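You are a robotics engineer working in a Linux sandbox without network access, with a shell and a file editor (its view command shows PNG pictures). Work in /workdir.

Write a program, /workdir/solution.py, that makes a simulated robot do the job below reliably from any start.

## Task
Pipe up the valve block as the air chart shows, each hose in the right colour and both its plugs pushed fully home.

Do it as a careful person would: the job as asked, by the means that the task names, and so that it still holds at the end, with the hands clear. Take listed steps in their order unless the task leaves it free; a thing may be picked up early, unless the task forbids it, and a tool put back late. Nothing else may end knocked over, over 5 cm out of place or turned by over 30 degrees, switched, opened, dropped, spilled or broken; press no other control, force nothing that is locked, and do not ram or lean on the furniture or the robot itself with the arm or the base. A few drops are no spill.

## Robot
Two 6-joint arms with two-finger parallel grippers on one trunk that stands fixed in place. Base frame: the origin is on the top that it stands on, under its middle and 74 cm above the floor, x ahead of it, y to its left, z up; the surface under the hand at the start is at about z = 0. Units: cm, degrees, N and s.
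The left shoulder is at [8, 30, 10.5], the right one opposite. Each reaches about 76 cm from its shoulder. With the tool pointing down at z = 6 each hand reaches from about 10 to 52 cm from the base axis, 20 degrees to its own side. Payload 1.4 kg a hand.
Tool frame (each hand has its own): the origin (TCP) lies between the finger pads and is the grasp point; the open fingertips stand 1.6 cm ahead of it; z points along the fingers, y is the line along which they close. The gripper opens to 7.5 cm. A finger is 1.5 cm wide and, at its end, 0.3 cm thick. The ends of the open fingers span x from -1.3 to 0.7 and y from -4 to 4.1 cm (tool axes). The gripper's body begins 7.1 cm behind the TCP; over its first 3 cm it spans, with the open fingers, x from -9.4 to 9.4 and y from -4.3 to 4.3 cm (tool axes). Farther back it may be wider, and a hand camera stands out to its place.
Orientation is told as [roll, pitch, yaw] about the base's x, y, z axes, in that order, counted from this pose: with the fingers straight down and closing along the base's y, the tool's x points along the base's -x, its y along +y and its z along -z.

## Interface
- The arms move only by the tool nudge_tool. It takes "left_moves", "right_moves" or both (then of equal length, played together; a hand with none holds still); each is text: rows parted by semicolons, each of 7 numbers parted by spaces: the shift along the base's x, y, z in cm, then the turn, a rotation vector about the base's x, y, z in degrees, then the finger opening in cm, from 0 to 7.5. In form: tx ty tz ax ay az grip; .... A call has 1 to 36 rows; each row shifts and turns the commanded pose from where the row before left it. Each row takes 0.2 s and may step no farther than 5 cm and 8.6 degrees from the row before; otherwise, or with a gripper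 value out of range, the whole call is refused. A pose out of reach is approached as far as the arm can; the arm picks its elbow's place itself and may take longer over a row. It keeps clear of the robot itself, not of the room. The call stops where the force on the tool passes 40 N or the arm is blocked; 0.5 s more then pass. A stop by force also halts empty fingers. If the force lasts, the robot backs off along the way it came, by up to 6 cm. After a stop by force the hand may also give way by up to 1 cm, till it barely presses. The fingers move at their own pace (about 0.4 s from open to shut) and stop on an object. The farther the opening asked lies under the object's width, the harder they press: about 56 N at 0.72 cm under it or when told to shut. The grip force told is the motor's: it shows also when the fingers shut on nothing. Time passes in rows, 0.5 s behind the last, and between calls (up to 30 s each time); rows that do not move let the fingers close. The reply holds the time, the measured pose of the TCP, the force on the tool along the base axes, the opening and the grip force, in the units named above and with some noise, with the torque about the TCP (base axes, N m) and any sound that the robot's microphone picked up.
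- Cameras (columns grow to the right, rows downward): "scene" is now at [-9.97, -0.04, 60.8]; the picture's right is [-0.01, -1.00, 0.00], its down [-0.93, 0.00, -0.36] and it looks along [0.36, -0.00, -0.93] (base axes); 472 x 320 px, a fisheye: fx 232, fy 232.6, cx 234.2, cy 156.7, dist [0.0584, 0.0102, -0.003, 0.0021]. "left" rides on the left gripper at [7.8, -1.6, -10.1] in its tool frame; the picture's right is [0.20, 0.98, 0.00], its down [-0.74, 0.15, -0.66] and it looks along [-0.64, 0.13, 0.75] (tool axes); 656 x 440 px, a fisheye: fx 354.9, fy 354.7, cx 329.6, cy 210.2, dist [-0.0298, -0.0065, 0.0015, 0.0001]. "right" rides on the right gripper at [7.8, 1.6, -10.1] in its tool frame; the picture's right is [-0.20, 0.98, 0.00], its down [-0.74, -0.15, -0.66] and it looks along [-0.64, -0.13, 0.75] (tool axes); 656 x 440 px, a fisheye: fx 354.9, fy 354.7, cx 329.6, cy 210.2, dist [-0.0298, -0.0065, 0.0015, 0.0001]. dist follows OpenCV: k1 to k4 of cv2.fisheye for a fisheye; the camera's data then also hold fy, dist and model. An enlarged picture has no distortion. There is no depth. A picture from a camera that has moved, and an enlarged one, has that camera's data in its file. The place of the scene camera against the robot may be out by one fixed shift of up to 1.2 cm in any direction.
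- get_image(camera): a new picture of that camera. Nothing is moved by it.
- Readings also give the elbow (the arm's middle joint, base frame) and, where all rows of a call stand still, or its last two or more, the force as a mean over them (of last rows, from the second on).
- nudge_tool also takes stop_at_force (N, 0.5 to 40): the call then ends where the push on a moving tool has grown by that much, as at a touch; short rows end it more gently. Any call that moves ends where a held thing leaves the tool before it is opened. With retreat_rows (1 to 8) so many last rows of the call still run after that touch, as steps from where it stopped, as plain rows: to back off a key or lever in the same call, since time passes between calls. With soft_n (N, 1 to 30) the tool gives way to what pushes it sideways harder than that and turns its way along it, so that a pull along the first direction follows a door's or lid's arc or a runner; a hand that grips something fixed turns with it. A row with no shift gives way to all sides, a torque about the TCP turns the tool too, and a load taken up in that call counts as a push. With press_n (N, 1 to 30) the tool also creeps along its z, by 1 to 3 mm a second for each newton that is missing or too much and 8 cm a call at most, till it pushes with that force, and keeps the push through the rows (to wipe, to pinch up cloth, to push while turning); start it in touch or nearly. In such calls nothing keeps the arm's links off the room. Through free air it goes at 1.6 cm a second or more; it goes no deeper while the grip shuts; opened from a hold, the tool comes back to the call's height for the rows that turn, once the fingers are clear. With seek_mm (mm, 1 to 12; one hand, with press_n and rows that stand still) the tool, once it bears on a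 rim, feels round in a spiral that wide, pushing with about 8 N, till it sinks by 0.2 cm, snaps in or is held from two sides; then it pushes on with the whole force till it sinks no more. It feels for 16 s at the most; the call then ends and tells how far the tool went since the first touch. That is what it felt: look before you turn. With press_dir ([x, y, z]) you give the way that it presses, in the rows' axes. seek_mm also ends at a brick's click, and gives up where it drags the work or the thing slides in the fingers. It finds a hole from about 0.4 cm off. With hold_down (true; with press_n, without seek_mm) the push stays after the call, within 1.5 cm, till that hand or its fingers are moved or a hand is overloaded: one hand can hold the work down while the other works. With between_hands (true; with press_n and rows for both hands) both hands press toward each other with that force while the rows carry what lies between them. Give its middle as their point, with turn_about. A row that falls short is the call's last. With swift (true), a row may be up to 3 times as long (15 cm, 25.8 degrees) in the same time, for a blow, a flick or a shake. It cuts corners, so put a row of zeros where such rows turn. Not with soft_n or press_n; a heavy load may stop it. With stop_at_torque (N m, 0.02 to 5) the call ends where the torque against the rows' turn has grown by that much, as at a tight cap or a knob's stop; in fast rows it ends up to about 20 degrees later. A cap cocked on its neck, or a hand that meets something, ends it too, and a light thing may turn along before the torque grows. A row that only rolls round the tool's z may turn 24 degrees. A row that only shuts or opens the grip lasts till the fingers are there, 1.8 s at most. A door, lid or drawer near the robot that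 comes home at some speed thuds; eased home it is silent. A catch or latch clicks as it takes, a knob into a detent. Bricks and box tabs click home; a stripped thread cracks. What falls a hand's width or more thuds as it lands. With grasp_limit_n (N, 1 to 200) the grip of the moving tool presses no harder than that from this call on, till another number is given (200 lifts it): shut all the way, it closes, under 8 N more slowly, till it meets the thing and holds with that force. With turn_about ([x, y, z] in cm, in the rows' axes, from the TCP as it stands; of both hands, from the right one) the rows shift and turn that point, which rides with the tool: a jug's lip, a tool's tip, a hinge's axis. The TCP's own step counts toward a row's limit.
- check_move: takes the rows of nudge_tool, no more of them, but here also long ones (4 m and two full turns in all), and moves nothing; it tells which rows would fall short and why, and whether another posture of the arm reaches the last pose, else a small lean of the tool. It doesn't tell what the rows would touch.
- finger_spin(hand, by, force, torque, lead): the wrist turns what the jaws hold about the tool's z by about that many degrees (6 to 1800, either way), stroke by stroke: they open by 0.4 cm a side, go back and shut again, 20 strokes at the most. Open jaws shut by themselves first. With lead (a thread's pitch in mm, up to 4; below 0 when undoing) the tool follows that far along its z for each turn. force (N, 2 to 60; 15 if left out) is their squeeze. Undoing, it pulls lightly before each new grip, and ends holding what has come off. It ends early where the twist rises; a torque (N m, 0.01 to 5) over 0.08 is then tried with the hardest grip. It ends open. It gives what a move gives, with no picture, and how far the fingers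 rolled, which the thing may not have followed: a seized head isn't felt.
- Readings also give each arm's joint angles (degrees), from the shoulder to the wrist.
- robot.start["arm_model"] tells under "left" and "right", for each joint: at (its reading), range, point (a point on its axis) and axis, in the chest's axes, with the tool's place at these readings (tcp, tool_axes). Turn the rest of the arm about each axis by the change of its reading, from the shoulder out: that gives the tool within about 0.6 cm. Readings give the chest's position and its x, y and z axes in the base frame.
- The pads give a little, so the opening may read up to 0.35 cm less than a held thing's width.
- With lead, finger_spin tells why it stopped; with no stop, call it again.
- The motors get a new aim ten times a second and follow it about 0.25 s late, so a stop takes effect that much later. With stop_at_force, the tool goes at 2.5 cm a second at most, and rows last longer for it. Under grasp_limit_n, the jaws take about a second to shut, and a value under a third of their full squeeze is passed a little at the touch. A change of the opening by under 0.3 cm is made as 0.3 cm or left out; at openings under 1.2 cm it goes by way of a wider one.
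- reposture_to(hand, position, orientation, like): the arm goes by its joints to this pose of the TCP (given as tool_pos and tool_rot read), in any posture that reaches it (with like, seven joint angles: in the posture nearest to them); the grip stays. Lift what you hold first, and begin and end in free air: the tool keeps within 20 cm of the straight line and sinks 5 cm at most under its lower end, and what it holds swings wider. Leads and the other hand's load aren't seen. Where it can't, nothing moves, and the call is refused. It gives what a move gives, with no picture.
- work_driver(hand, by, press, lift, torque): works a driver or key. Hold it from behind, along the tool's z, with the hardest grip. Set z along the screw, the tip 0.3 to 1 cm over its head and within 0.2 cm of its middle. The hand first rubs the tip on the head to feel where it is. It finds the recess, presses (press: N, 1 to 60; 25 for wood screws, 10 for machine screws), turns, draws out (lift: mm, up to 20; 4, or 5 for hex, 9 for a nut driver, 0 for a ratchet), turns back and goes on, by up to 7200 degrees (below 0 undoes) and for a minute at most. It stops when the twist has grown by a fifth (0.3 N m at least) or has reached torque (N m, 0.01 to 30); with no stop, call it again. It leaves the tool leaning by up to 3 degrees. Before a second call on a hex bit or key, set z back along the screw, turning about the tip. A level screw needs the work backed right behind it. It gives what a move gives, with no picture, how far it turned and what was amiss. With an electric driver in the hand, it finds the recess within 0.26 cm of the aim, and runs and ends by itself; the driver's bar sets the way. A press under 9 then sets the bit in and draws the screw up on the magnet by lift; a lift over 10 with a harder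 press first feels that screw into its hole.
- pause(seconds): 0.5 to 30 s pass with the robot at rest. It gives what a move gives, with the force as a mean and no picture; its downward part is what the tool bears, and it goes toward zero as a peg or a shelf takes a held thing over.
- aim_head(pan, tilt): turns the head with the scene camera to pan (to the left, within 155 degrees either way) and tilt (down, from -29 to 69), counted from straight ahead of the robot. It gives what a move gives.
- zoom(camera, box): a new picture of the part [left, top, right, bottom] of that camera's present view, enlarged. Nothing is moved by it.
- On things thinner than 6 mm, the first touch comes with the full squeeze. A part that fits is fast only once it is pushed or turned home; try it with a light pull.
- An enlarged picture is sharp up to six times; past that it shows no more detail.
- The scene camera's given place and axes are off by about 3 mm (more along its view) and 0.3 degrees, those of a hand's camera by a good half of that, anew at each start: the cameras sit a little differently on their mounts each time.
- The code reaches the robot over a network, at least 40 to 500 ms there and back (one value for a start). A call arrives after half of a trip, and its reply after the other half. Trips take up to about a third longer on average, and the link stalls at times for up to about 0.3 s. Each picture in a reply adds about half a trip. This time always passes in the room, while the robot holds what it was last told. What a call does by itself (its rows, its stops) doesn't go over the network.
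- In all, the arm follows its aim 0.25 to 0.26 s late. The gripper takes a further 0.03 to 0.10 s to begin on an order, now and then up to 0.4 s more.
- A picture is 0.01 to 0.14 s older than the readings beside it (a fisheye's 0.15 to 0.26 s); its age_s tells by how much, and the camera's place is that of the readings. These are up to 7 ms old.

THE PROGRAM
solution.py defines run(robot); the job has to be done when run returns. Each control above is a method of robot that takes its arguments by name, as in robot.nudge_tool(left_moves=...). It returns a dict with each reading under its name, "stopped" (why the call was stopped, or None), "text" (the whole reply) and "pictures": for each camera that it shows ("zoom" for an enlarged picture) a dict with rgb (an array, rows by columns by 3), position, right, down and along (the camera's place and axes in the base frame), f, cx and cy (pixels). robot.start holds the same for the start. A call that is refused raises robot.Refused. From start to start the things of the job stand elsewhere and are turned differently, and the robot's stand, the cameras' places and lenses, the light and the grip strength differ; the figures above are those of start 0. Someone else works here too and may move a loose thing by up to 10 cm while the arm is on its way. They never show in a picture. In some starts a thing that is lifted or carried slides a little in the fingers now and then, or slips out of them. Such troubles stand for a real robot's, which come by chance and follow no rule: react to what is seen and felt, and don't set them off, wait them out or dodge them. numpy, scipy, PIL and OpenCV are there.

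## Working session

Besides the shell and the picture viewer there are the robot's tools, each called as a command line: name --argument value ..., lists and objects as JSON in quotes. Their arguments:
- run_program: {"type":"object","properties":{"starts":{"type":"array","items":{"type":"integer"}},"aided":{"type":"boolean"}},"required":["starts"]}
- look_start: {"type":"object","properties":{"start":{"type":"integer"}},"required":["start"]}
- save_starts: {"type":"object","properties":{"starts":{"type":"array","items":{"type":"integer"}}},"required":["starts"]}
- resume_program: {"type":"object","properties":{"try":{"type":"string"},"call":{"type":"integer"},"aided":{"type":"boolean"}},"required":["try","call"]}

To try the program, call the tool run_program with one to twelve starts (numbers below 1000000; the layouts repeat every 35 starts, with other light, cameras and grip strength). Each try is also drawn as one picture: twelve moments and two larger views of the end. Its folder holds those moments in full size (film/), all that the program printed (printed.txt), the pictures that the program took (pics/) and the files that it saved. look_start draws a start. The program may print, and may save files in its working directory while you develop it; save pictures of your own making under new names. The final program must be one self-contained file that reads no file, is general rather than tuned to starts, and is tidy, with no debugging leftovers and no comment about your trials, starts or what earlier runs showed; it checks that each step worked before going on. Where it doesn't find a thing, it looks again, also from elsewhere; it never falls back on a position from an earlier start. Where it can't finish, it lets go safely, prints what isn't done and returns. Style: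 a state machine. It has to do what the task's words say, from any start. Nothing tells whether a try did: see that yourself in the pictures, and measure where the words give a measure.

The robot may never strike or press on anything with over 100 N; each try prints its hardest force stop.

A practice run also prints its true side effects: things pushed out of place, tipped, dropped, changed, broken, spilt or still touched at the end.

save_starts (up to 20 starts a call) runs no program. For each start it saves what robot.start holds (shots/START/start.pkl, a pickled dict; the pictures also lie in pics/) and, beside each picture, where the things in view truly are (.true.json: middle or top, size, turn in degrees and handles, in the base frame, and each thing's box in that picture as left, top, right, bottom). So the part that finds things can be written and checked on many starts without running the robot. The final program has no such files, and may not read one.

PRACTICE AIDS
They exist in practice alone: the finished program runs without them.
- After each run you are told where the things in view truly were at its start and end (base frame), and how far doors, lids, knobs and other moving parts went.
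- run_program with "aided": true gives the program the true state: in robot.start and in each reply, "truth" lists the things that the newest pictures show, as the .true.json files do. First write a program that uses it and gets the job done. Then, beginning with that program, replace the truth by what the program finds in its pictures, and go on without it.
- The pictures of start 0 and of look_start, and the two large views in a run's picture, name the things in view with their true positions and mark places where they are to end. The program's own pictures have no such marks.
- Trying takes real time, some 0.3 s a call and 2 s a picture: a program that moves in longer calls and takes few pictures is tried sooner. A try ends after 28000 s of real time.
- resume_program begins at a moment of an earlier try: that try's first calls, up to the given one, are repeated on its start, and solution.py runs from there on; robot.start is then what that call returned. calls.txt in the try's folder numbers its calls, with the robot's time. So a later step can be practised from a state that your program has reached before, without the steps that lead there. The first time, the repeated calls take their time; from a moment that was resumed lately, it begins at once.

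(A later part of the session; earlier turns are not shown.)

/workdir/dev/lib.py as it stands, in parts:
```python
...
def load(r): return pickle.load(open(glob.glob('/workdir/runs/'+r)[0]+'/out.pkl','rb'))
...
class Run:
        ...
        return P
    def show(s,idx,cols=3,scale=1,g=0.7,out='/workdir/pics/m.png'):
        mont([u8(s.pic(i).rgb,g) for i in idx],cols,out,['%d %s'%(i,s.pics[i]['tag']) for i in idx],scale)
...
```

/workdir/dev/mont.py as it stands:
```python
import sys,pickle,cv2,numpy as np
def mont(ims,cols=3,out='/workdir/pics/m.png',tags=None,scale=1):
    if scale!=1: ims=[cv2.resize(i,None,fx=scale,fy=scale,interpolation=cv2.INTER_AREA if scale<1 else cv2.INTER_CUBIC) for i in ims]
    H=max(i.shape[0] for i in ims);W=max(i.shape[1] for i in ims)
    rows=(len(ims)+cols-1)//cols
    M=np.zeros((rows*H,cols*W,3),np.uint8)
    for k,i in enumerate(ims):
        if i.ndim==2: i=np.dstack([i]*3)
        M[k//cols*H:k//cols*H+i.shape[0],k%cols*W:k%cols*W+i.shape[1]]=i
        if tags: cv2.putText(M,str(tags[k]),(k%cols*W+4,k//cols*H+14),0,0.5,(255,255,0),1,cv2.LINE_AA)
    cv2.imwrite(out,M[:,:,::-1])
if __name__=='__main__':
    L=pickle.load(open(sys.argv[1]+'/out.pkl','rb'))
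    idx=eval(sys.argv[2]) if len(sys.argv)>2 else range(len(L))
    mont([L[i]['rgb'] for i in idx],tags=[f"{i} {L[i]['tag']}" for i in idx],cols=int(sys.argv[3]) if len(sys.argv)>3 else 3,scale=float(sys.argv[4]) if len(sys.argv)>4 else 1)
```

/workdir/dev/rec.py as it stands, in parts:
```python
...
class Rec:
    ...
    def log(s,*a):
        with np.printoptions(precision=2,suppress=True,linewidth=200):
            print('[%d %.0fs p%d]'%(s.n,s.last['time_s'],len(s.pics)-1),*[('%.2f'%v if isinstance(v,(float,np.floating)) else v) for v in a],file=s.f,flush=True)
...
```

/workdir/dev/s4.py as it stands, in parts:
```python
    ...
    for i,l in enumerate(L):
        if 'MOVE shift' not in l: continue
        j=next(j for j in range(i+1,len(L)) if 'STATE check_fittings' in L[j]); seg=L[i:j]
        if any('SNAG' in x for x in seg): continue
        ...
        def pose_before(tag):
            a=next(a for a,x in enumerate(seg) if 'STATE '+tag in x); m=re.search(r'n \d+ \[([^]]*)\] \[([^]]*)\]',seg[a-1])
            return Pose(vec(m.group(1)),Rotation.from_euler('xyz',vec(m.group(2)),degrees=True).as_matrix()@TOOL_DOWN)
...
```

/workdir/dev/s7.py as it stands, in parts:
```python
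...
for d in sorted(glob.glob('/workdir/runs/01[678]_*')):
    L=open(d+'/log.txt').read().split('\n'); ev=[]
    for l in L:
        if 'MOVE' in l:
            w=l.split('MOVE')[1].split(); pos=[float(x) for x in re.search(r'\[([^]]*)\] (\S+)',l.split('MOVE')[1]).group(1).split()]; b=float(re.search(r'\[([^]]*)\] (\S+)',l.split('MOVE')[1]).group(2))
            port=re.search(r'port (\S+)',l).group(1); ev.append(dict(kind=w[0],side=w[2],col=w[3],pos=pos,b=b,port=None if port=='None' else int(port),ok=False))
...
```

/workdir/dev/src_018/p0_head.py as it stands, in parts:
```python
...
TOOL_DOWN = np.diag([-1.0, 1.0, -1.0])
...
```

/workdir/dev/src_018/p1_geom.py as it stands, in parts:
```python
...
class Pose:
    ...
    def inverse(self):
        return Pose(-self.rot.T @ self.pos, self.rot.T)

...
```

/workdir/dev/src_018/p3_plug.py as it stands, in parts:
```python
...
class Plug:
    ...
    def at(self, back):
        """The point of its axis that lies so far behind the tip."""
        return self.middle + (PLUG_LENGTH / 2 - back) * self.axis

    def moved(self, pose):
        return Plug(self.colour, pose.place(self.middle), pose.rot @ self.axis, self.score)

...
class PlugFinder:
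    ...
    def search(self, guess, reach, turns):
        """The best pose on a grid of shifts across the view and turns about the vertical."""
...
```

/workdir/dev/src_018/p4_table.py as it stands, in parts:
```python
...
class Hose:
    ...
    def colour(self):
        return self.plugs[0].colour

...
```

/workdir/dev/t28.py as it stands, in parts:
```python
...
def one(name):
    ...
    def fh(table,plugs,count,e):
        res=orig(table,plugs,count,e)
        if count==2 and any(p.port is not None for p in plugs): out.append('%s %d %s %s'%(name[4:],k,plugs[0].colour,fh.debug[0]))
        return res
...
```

```bash
cd /workdir/dev; cat > s8.py <<'E'
from lib import *
import re
vec=lambda s:np.array([float(x) for x in s.replace(',',' ').split()]); rows=[]
for d in sorted(glob.glob('/workdir/runs/01[4678]_*')):
    name=d[14:]; L=open(d+'/log.txt').read().split('\n'); pn=lambda l:int(l.split()[2][1:-1]); r=Run(name)
    for i,l in enumerate(L):
        if 'MOVE shift' not in l: continue
        j=next((j for j in range(i+1,len(L)) if 'STATE check_fittings' in L[j]),None)
        if j is None: continue
        seg=L[i:j]
        if any('SNAG' in x for x in seg): continue
        k=next(k for k,v in enumerate(r.surveys) if v['pic']==pn(l))
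        if k+1>=len(r.surveys): continue
        def pose_before(tag):
            a=next(a for a,x in enumerate(seg) if 'STATE '+tag in x); m=re.search(r'n \d+ \[([^]]*)\] \[([^]]*)\]',seg[a-1])
            return Pose(vec(m.group(1)),Rotation.from_euler('xyz',vec(m.group(2)),degrees=True).as_matrix()@TOOL_DOWN)
        A,B=pose_before('shift'),pose_before('release'); mid=vec(re.search(r'\[([^]]*)\]',l.split('MOVE')[1]).group(1)); colour=l.split()[7]
        h=min(r.surveys[k]['hoses'],key=lambda h:min(np.linalg.norm(p[1]-mid) for p in h['plugs'])); p=min(h['plugs'],key=lambda p:np.linalg.norm(p[1]-mid))
        o=[q for q in h['plugs'] if q is not p][0]
        if not p[3] or o[4] is None: continue
        hh=[x for x in r.surveys[k+1]['hoses'] if any(q[4]==o[4] for q in x['plugs'])]
        if not hh: continue
        q=[q for q in hh[0]['plugs'] if q[4]!=o[4]][0]
        if not q[3] or q[4] is not None: continue
        P=Plug(*p); R=P.moved(B@A.inverse()); Q=Plug(*q); O=Plug(*o)
        path=h['path'] if h['plugs'][0] is p else h['path'][::-1]; path2=hh[0]['path'] if hh[0]['plugs'][0] is q else hh[0]['path'][::-1]
        rows.append(dict(name=name,k=k,P=P.__dict__,R=R.__dict__,Q=Q.__dict__,O=O.__dict__,A=(A.pos,A.rot),B=(B.pos,B.rot),path=path,path2=path2,s=np.linalg.norm((P.middle-A.pos)[:2])))
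pickle.dump(rows,open('tied.pkl','wb')); print(len(rows))
E
python s8.py; cat > s9.py <<'E'
from lib import *
rows=pickle.load(open('tied.pkl','rb')); ims=[]; S=5
seen=[]
for w in rows:
    P,R,Q,O=[Plug(**w[k]) for k in 'PRQO']
    if w['s']>12: continue
    key=np.r_[P.middle-O.middle,R.middle-O.middle]
    if any(np.abs(key-k).max()<3 for k in seen): continue
    seen.append(key)
    im=np.full((42*S,84*S//2*1+0,3),255,np.uint8); im=np.full((42*S,70*S,3),255,np.uint8); c=O.middle+np.array([2,35+np.clip((P.middle+Q.middle+R.middle)[1]/3-O.middle[1],-20,20)*.6,0]); px=lambda p:(int((c[1]-p[1])*S),int((c[0]-p[0])*S))
    for path,col in((w['path'],(170,170,170)),(w['path2'],(0,0,255))): cv2.polylines(im,[np.array([px(p) for p in path])],False,col,1,cv2.LINE_AA)
    for X,col in((P,(150,150,150)),(R,(0,170,0)),(Q,(0,0,255)),(O,(0,0,0))): cv2.line(im,px(X.at(0)),px(X.at(4.5)),col,4)
    cv2.circle(im,px(w['A'][0]),4,(100,100,100)); cv2.circle(im,px(w['B'][0]),4,(0,170,0)); cv2.line(im,px(w['B'][0]),px(R.at(4.5)),(0,170,0))
    cv2.putText(im,'%s %d %s'%(w['name'][1:],w['k'],P.colour[0]),(2,42*S-4),0,.4,(0,0,0)); cv2.rectangle(im,(0,0),(70*S-1,42*S-1),(200,200,200)); ims.append(im)
print(len(ims)); ims=ims[int(sys.argv[1]):][:40]
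while len(ims)%5: ims.append(ims[0]*0+255)
cv2.imwrite('/workdir/pics/m.png',np.vstack([np.hstack(ims[i:i+5]) for i in range(0,len(ims),5)]))
E
python s9.py 0
```

```text
Traceback (most recent call last):
  File "/workdir/dev/s8.py", line 17, in <module>
    A,B=pose_before('shift'),pose_before('release'); mid=vec(re.search(r'\[([^]]*)\]',l.split('MOVE')[1]).group(1)); colour=l.split()[7]
                             ~~~~~~~~~~~^^^^^^^^^^^
  File "/workdir/dev/s8.py", line 15, in pose_before
    a=next(a for a,x in enumerate(seg) if 'STATE '+tag in x); m=re.search(r'n \d+ \[([^]]*)\] \[([^]]*)\]',seg[a-1])
StopIteration
Traceback (most recent call last):
  File "/workdir/dev/s9.py", line 2, in <module>
    rows=pickle.load(open('tied.pkl','rb')); ims=[]; S=5
                     ~~~~^^^^^^^^^^^^^^^^^
FileNotFoundError: [Errno 2] No such file or directory: 'tied.pkl'
```

View /workdir/pics/m.png

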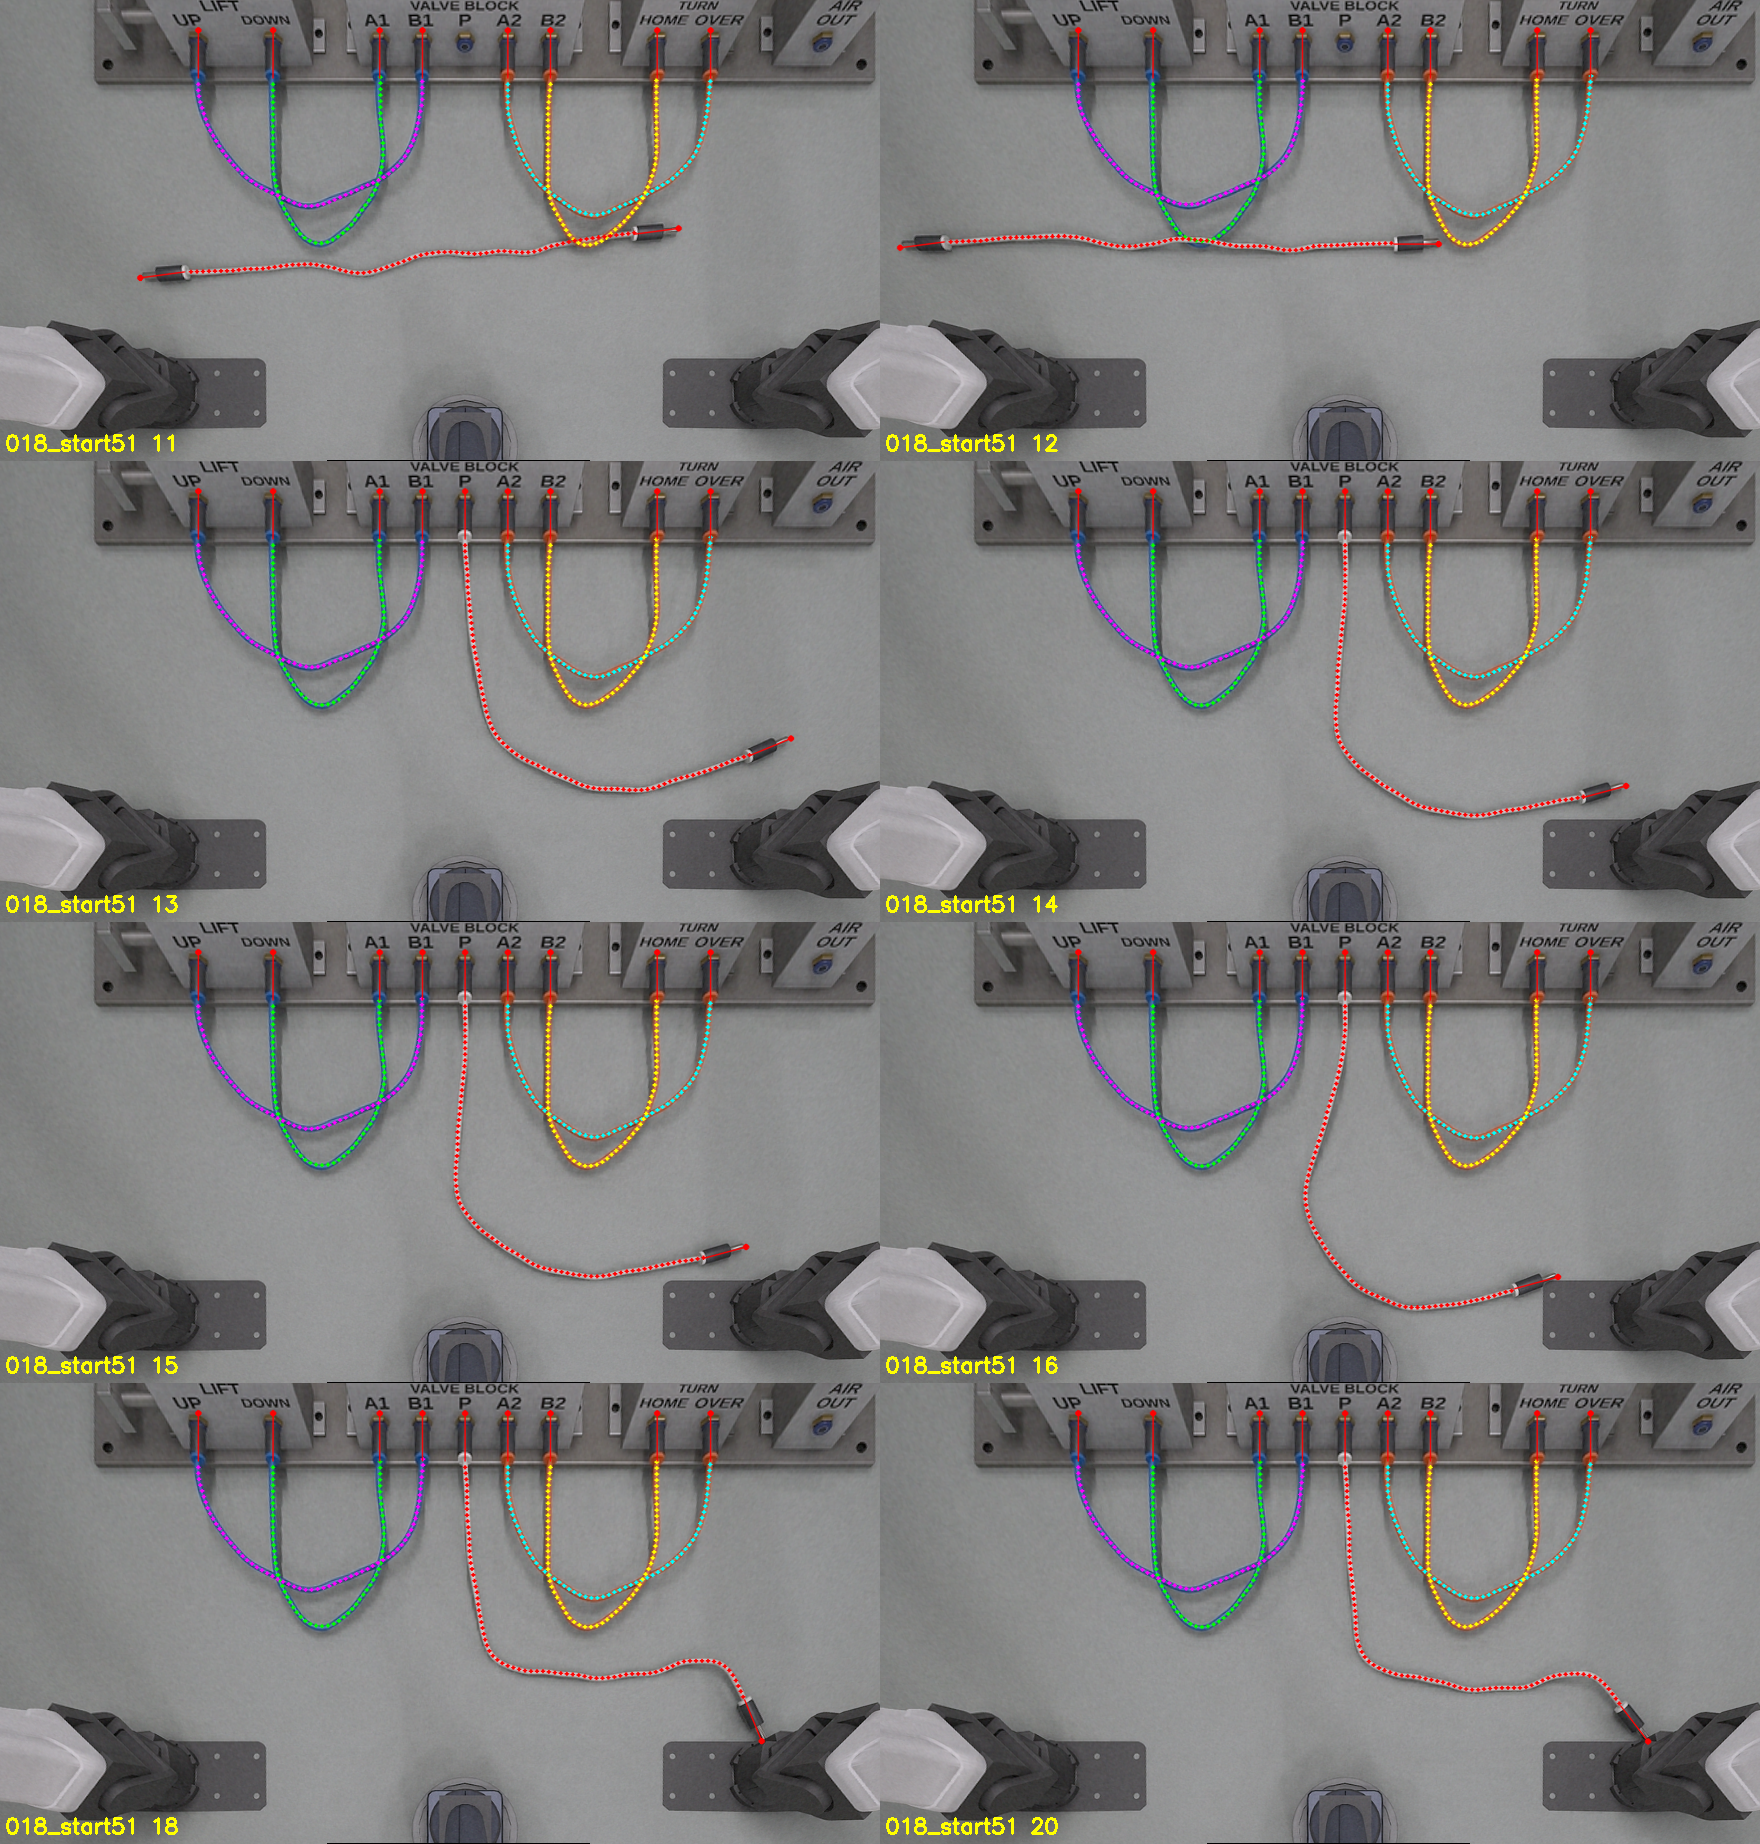

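```bash
cd /workdir/dev; sed -i 's/01\[4678\]_/01[678]_/' s8.py; python s8.py && python s9.py 0
```

```text
261
60
```

View /workdir/pics/m.png

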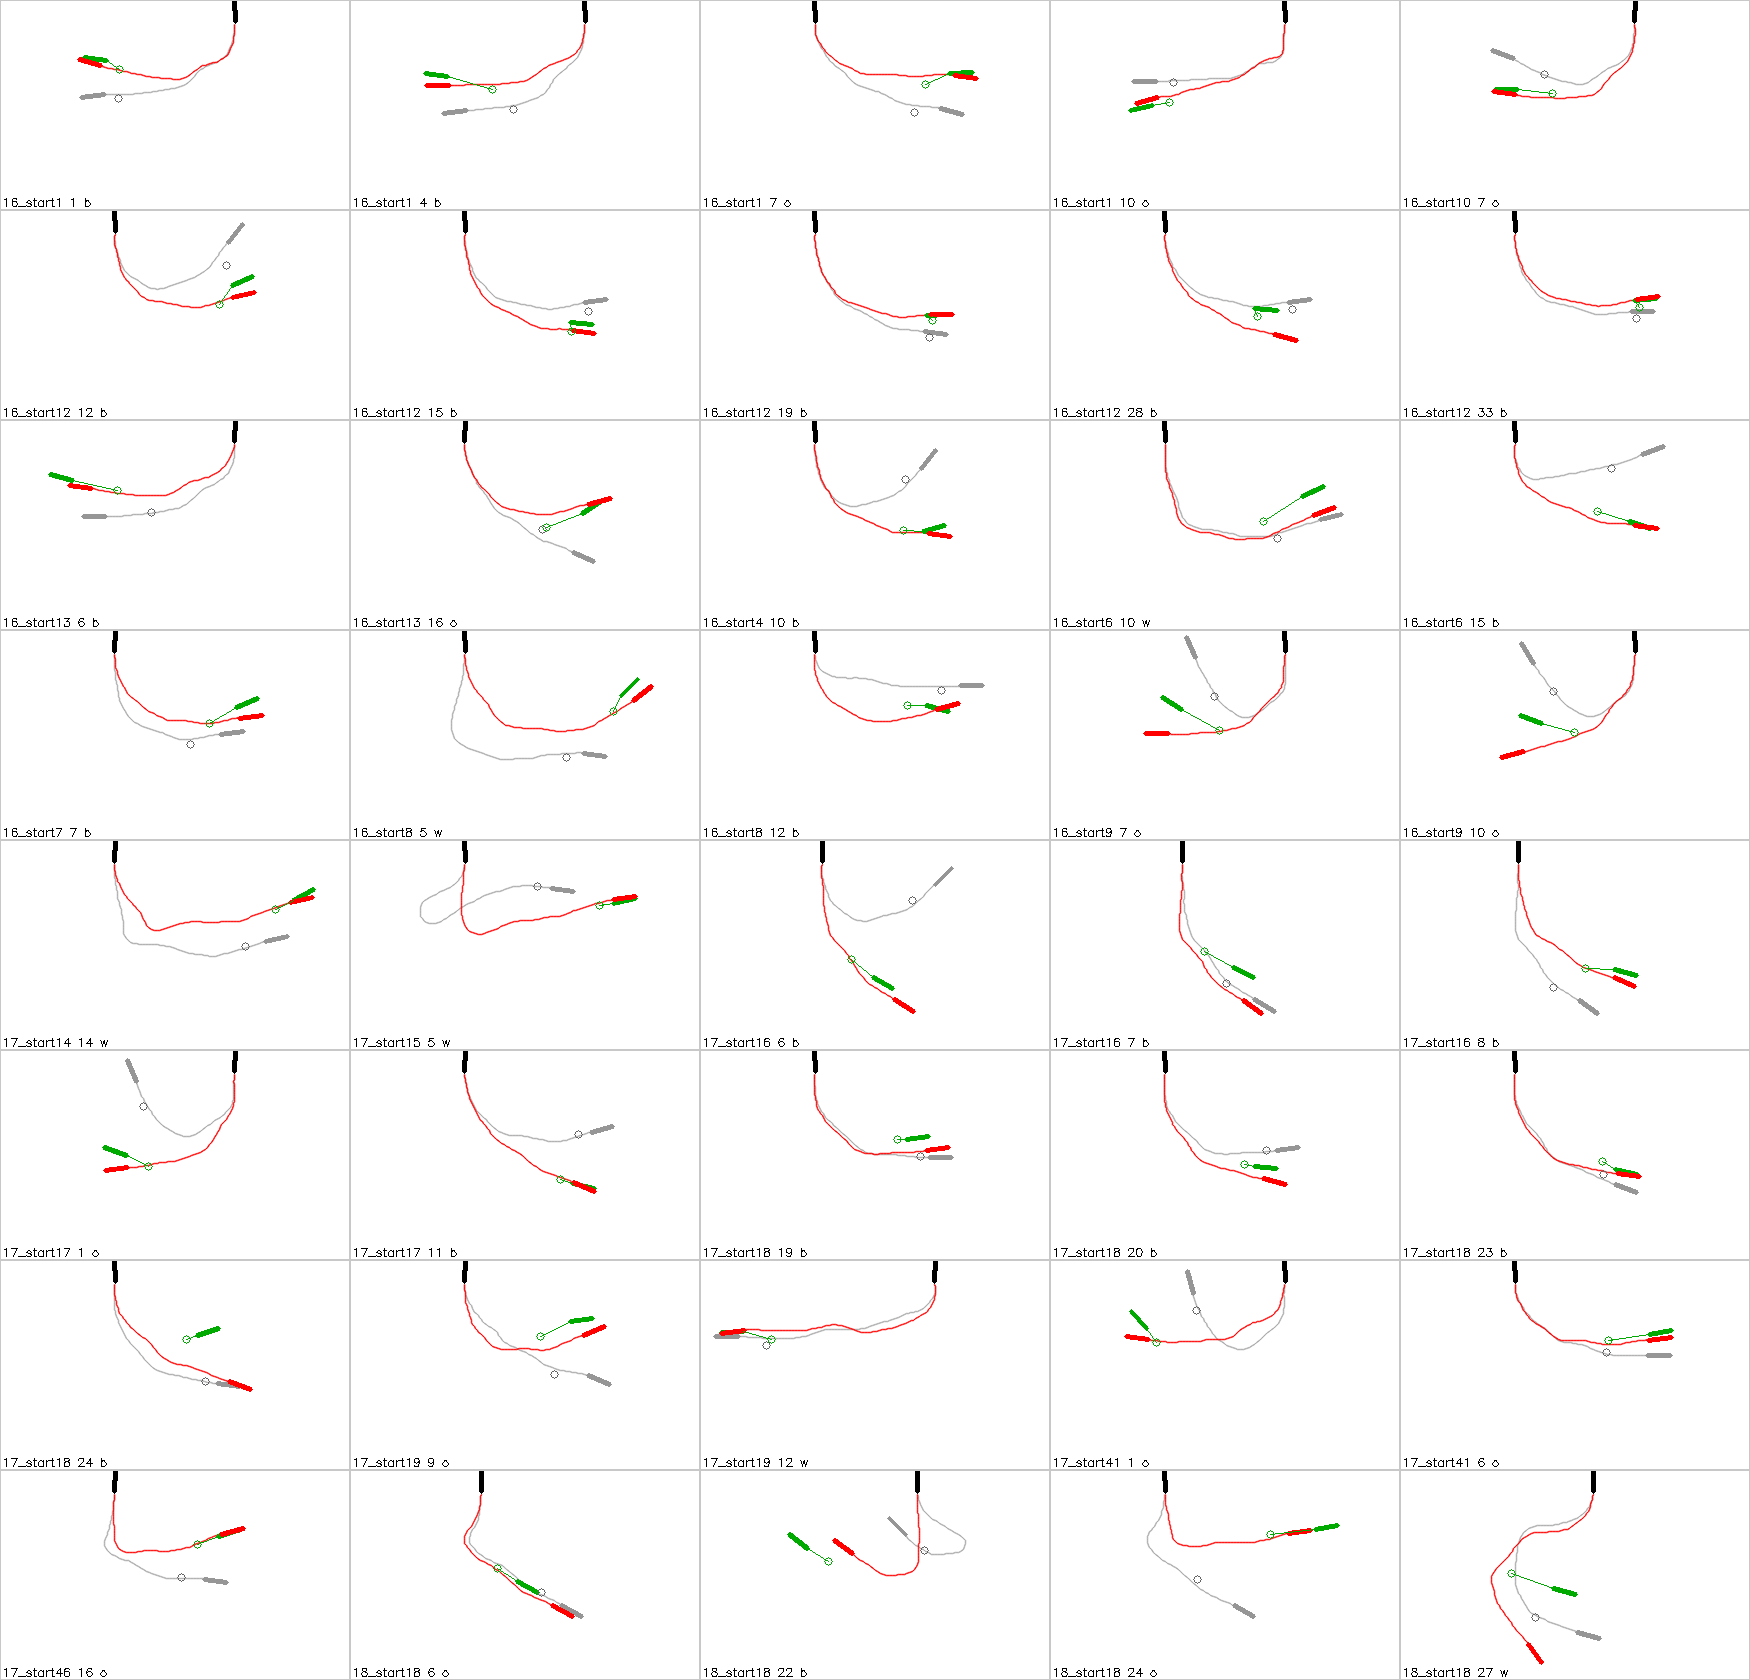

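```bash
cd /workdir/dev; cat > s10.py <<'E'
from lib import *
rows=pickle.load(open('tied.pkl','rb')); S=16; ims=[]; out=[]
for white in (0,1):
    im=np.full((52*S,52*S,3),255,np.uint8); px=lambda a,b:(int((b+3)*S),int((a+6)*S))
    for v in range(0,50,10): cv2.line(im,px(v,-3),px(v,50),(210,210,210)); cv2.line(im,px(-6,v),px(50,v),(210,210,210))
    for w in rows:
        O=Plug(**w['O'])
        if (O.colour=='white')!=white: continue
        for key,col in(('P',(150,150,150)),('Q',(0,0,255) if w['s']<12 else (255,120,0))):
            X=Plug(**w[key]); e=O.at(4.5); sg=np.sign(X.middle[1]-e[1]); f=lambda p:(e[0]-p[0],sg*(p[1]-e[1]))
            cv2.line(im,px(*f(X.at(4.5))),px(*f(X.at(2.25))),col,1,cv2.LINE_AA); cv2.circle(im,px(*f(X.at(2.25))),2,col,-1)
    L=45.5 if white else 34.2
    for th in range(0,111,10):
        R=9.0; a=3.0 if not white else 5.; t=np.radians(th); rest=L-0.8-a-R*t+2.25
        p=np.array([a+R*np.sin(t)+rest*np.cos(t),R*(1-np.cos(t))+rest*np.sin(t)]); cv2.line(im,px(*p),px(*(p-2.25*np.array([np.cos(t),np.sin(t)]))),(0,170,0),2,cv2.LINE_AA)
    ims.append(im)
cv2.imwrite('/workdir/pics/m.png',np.hstack(ims))
E
python s10.py
```

```text
(no output)
```

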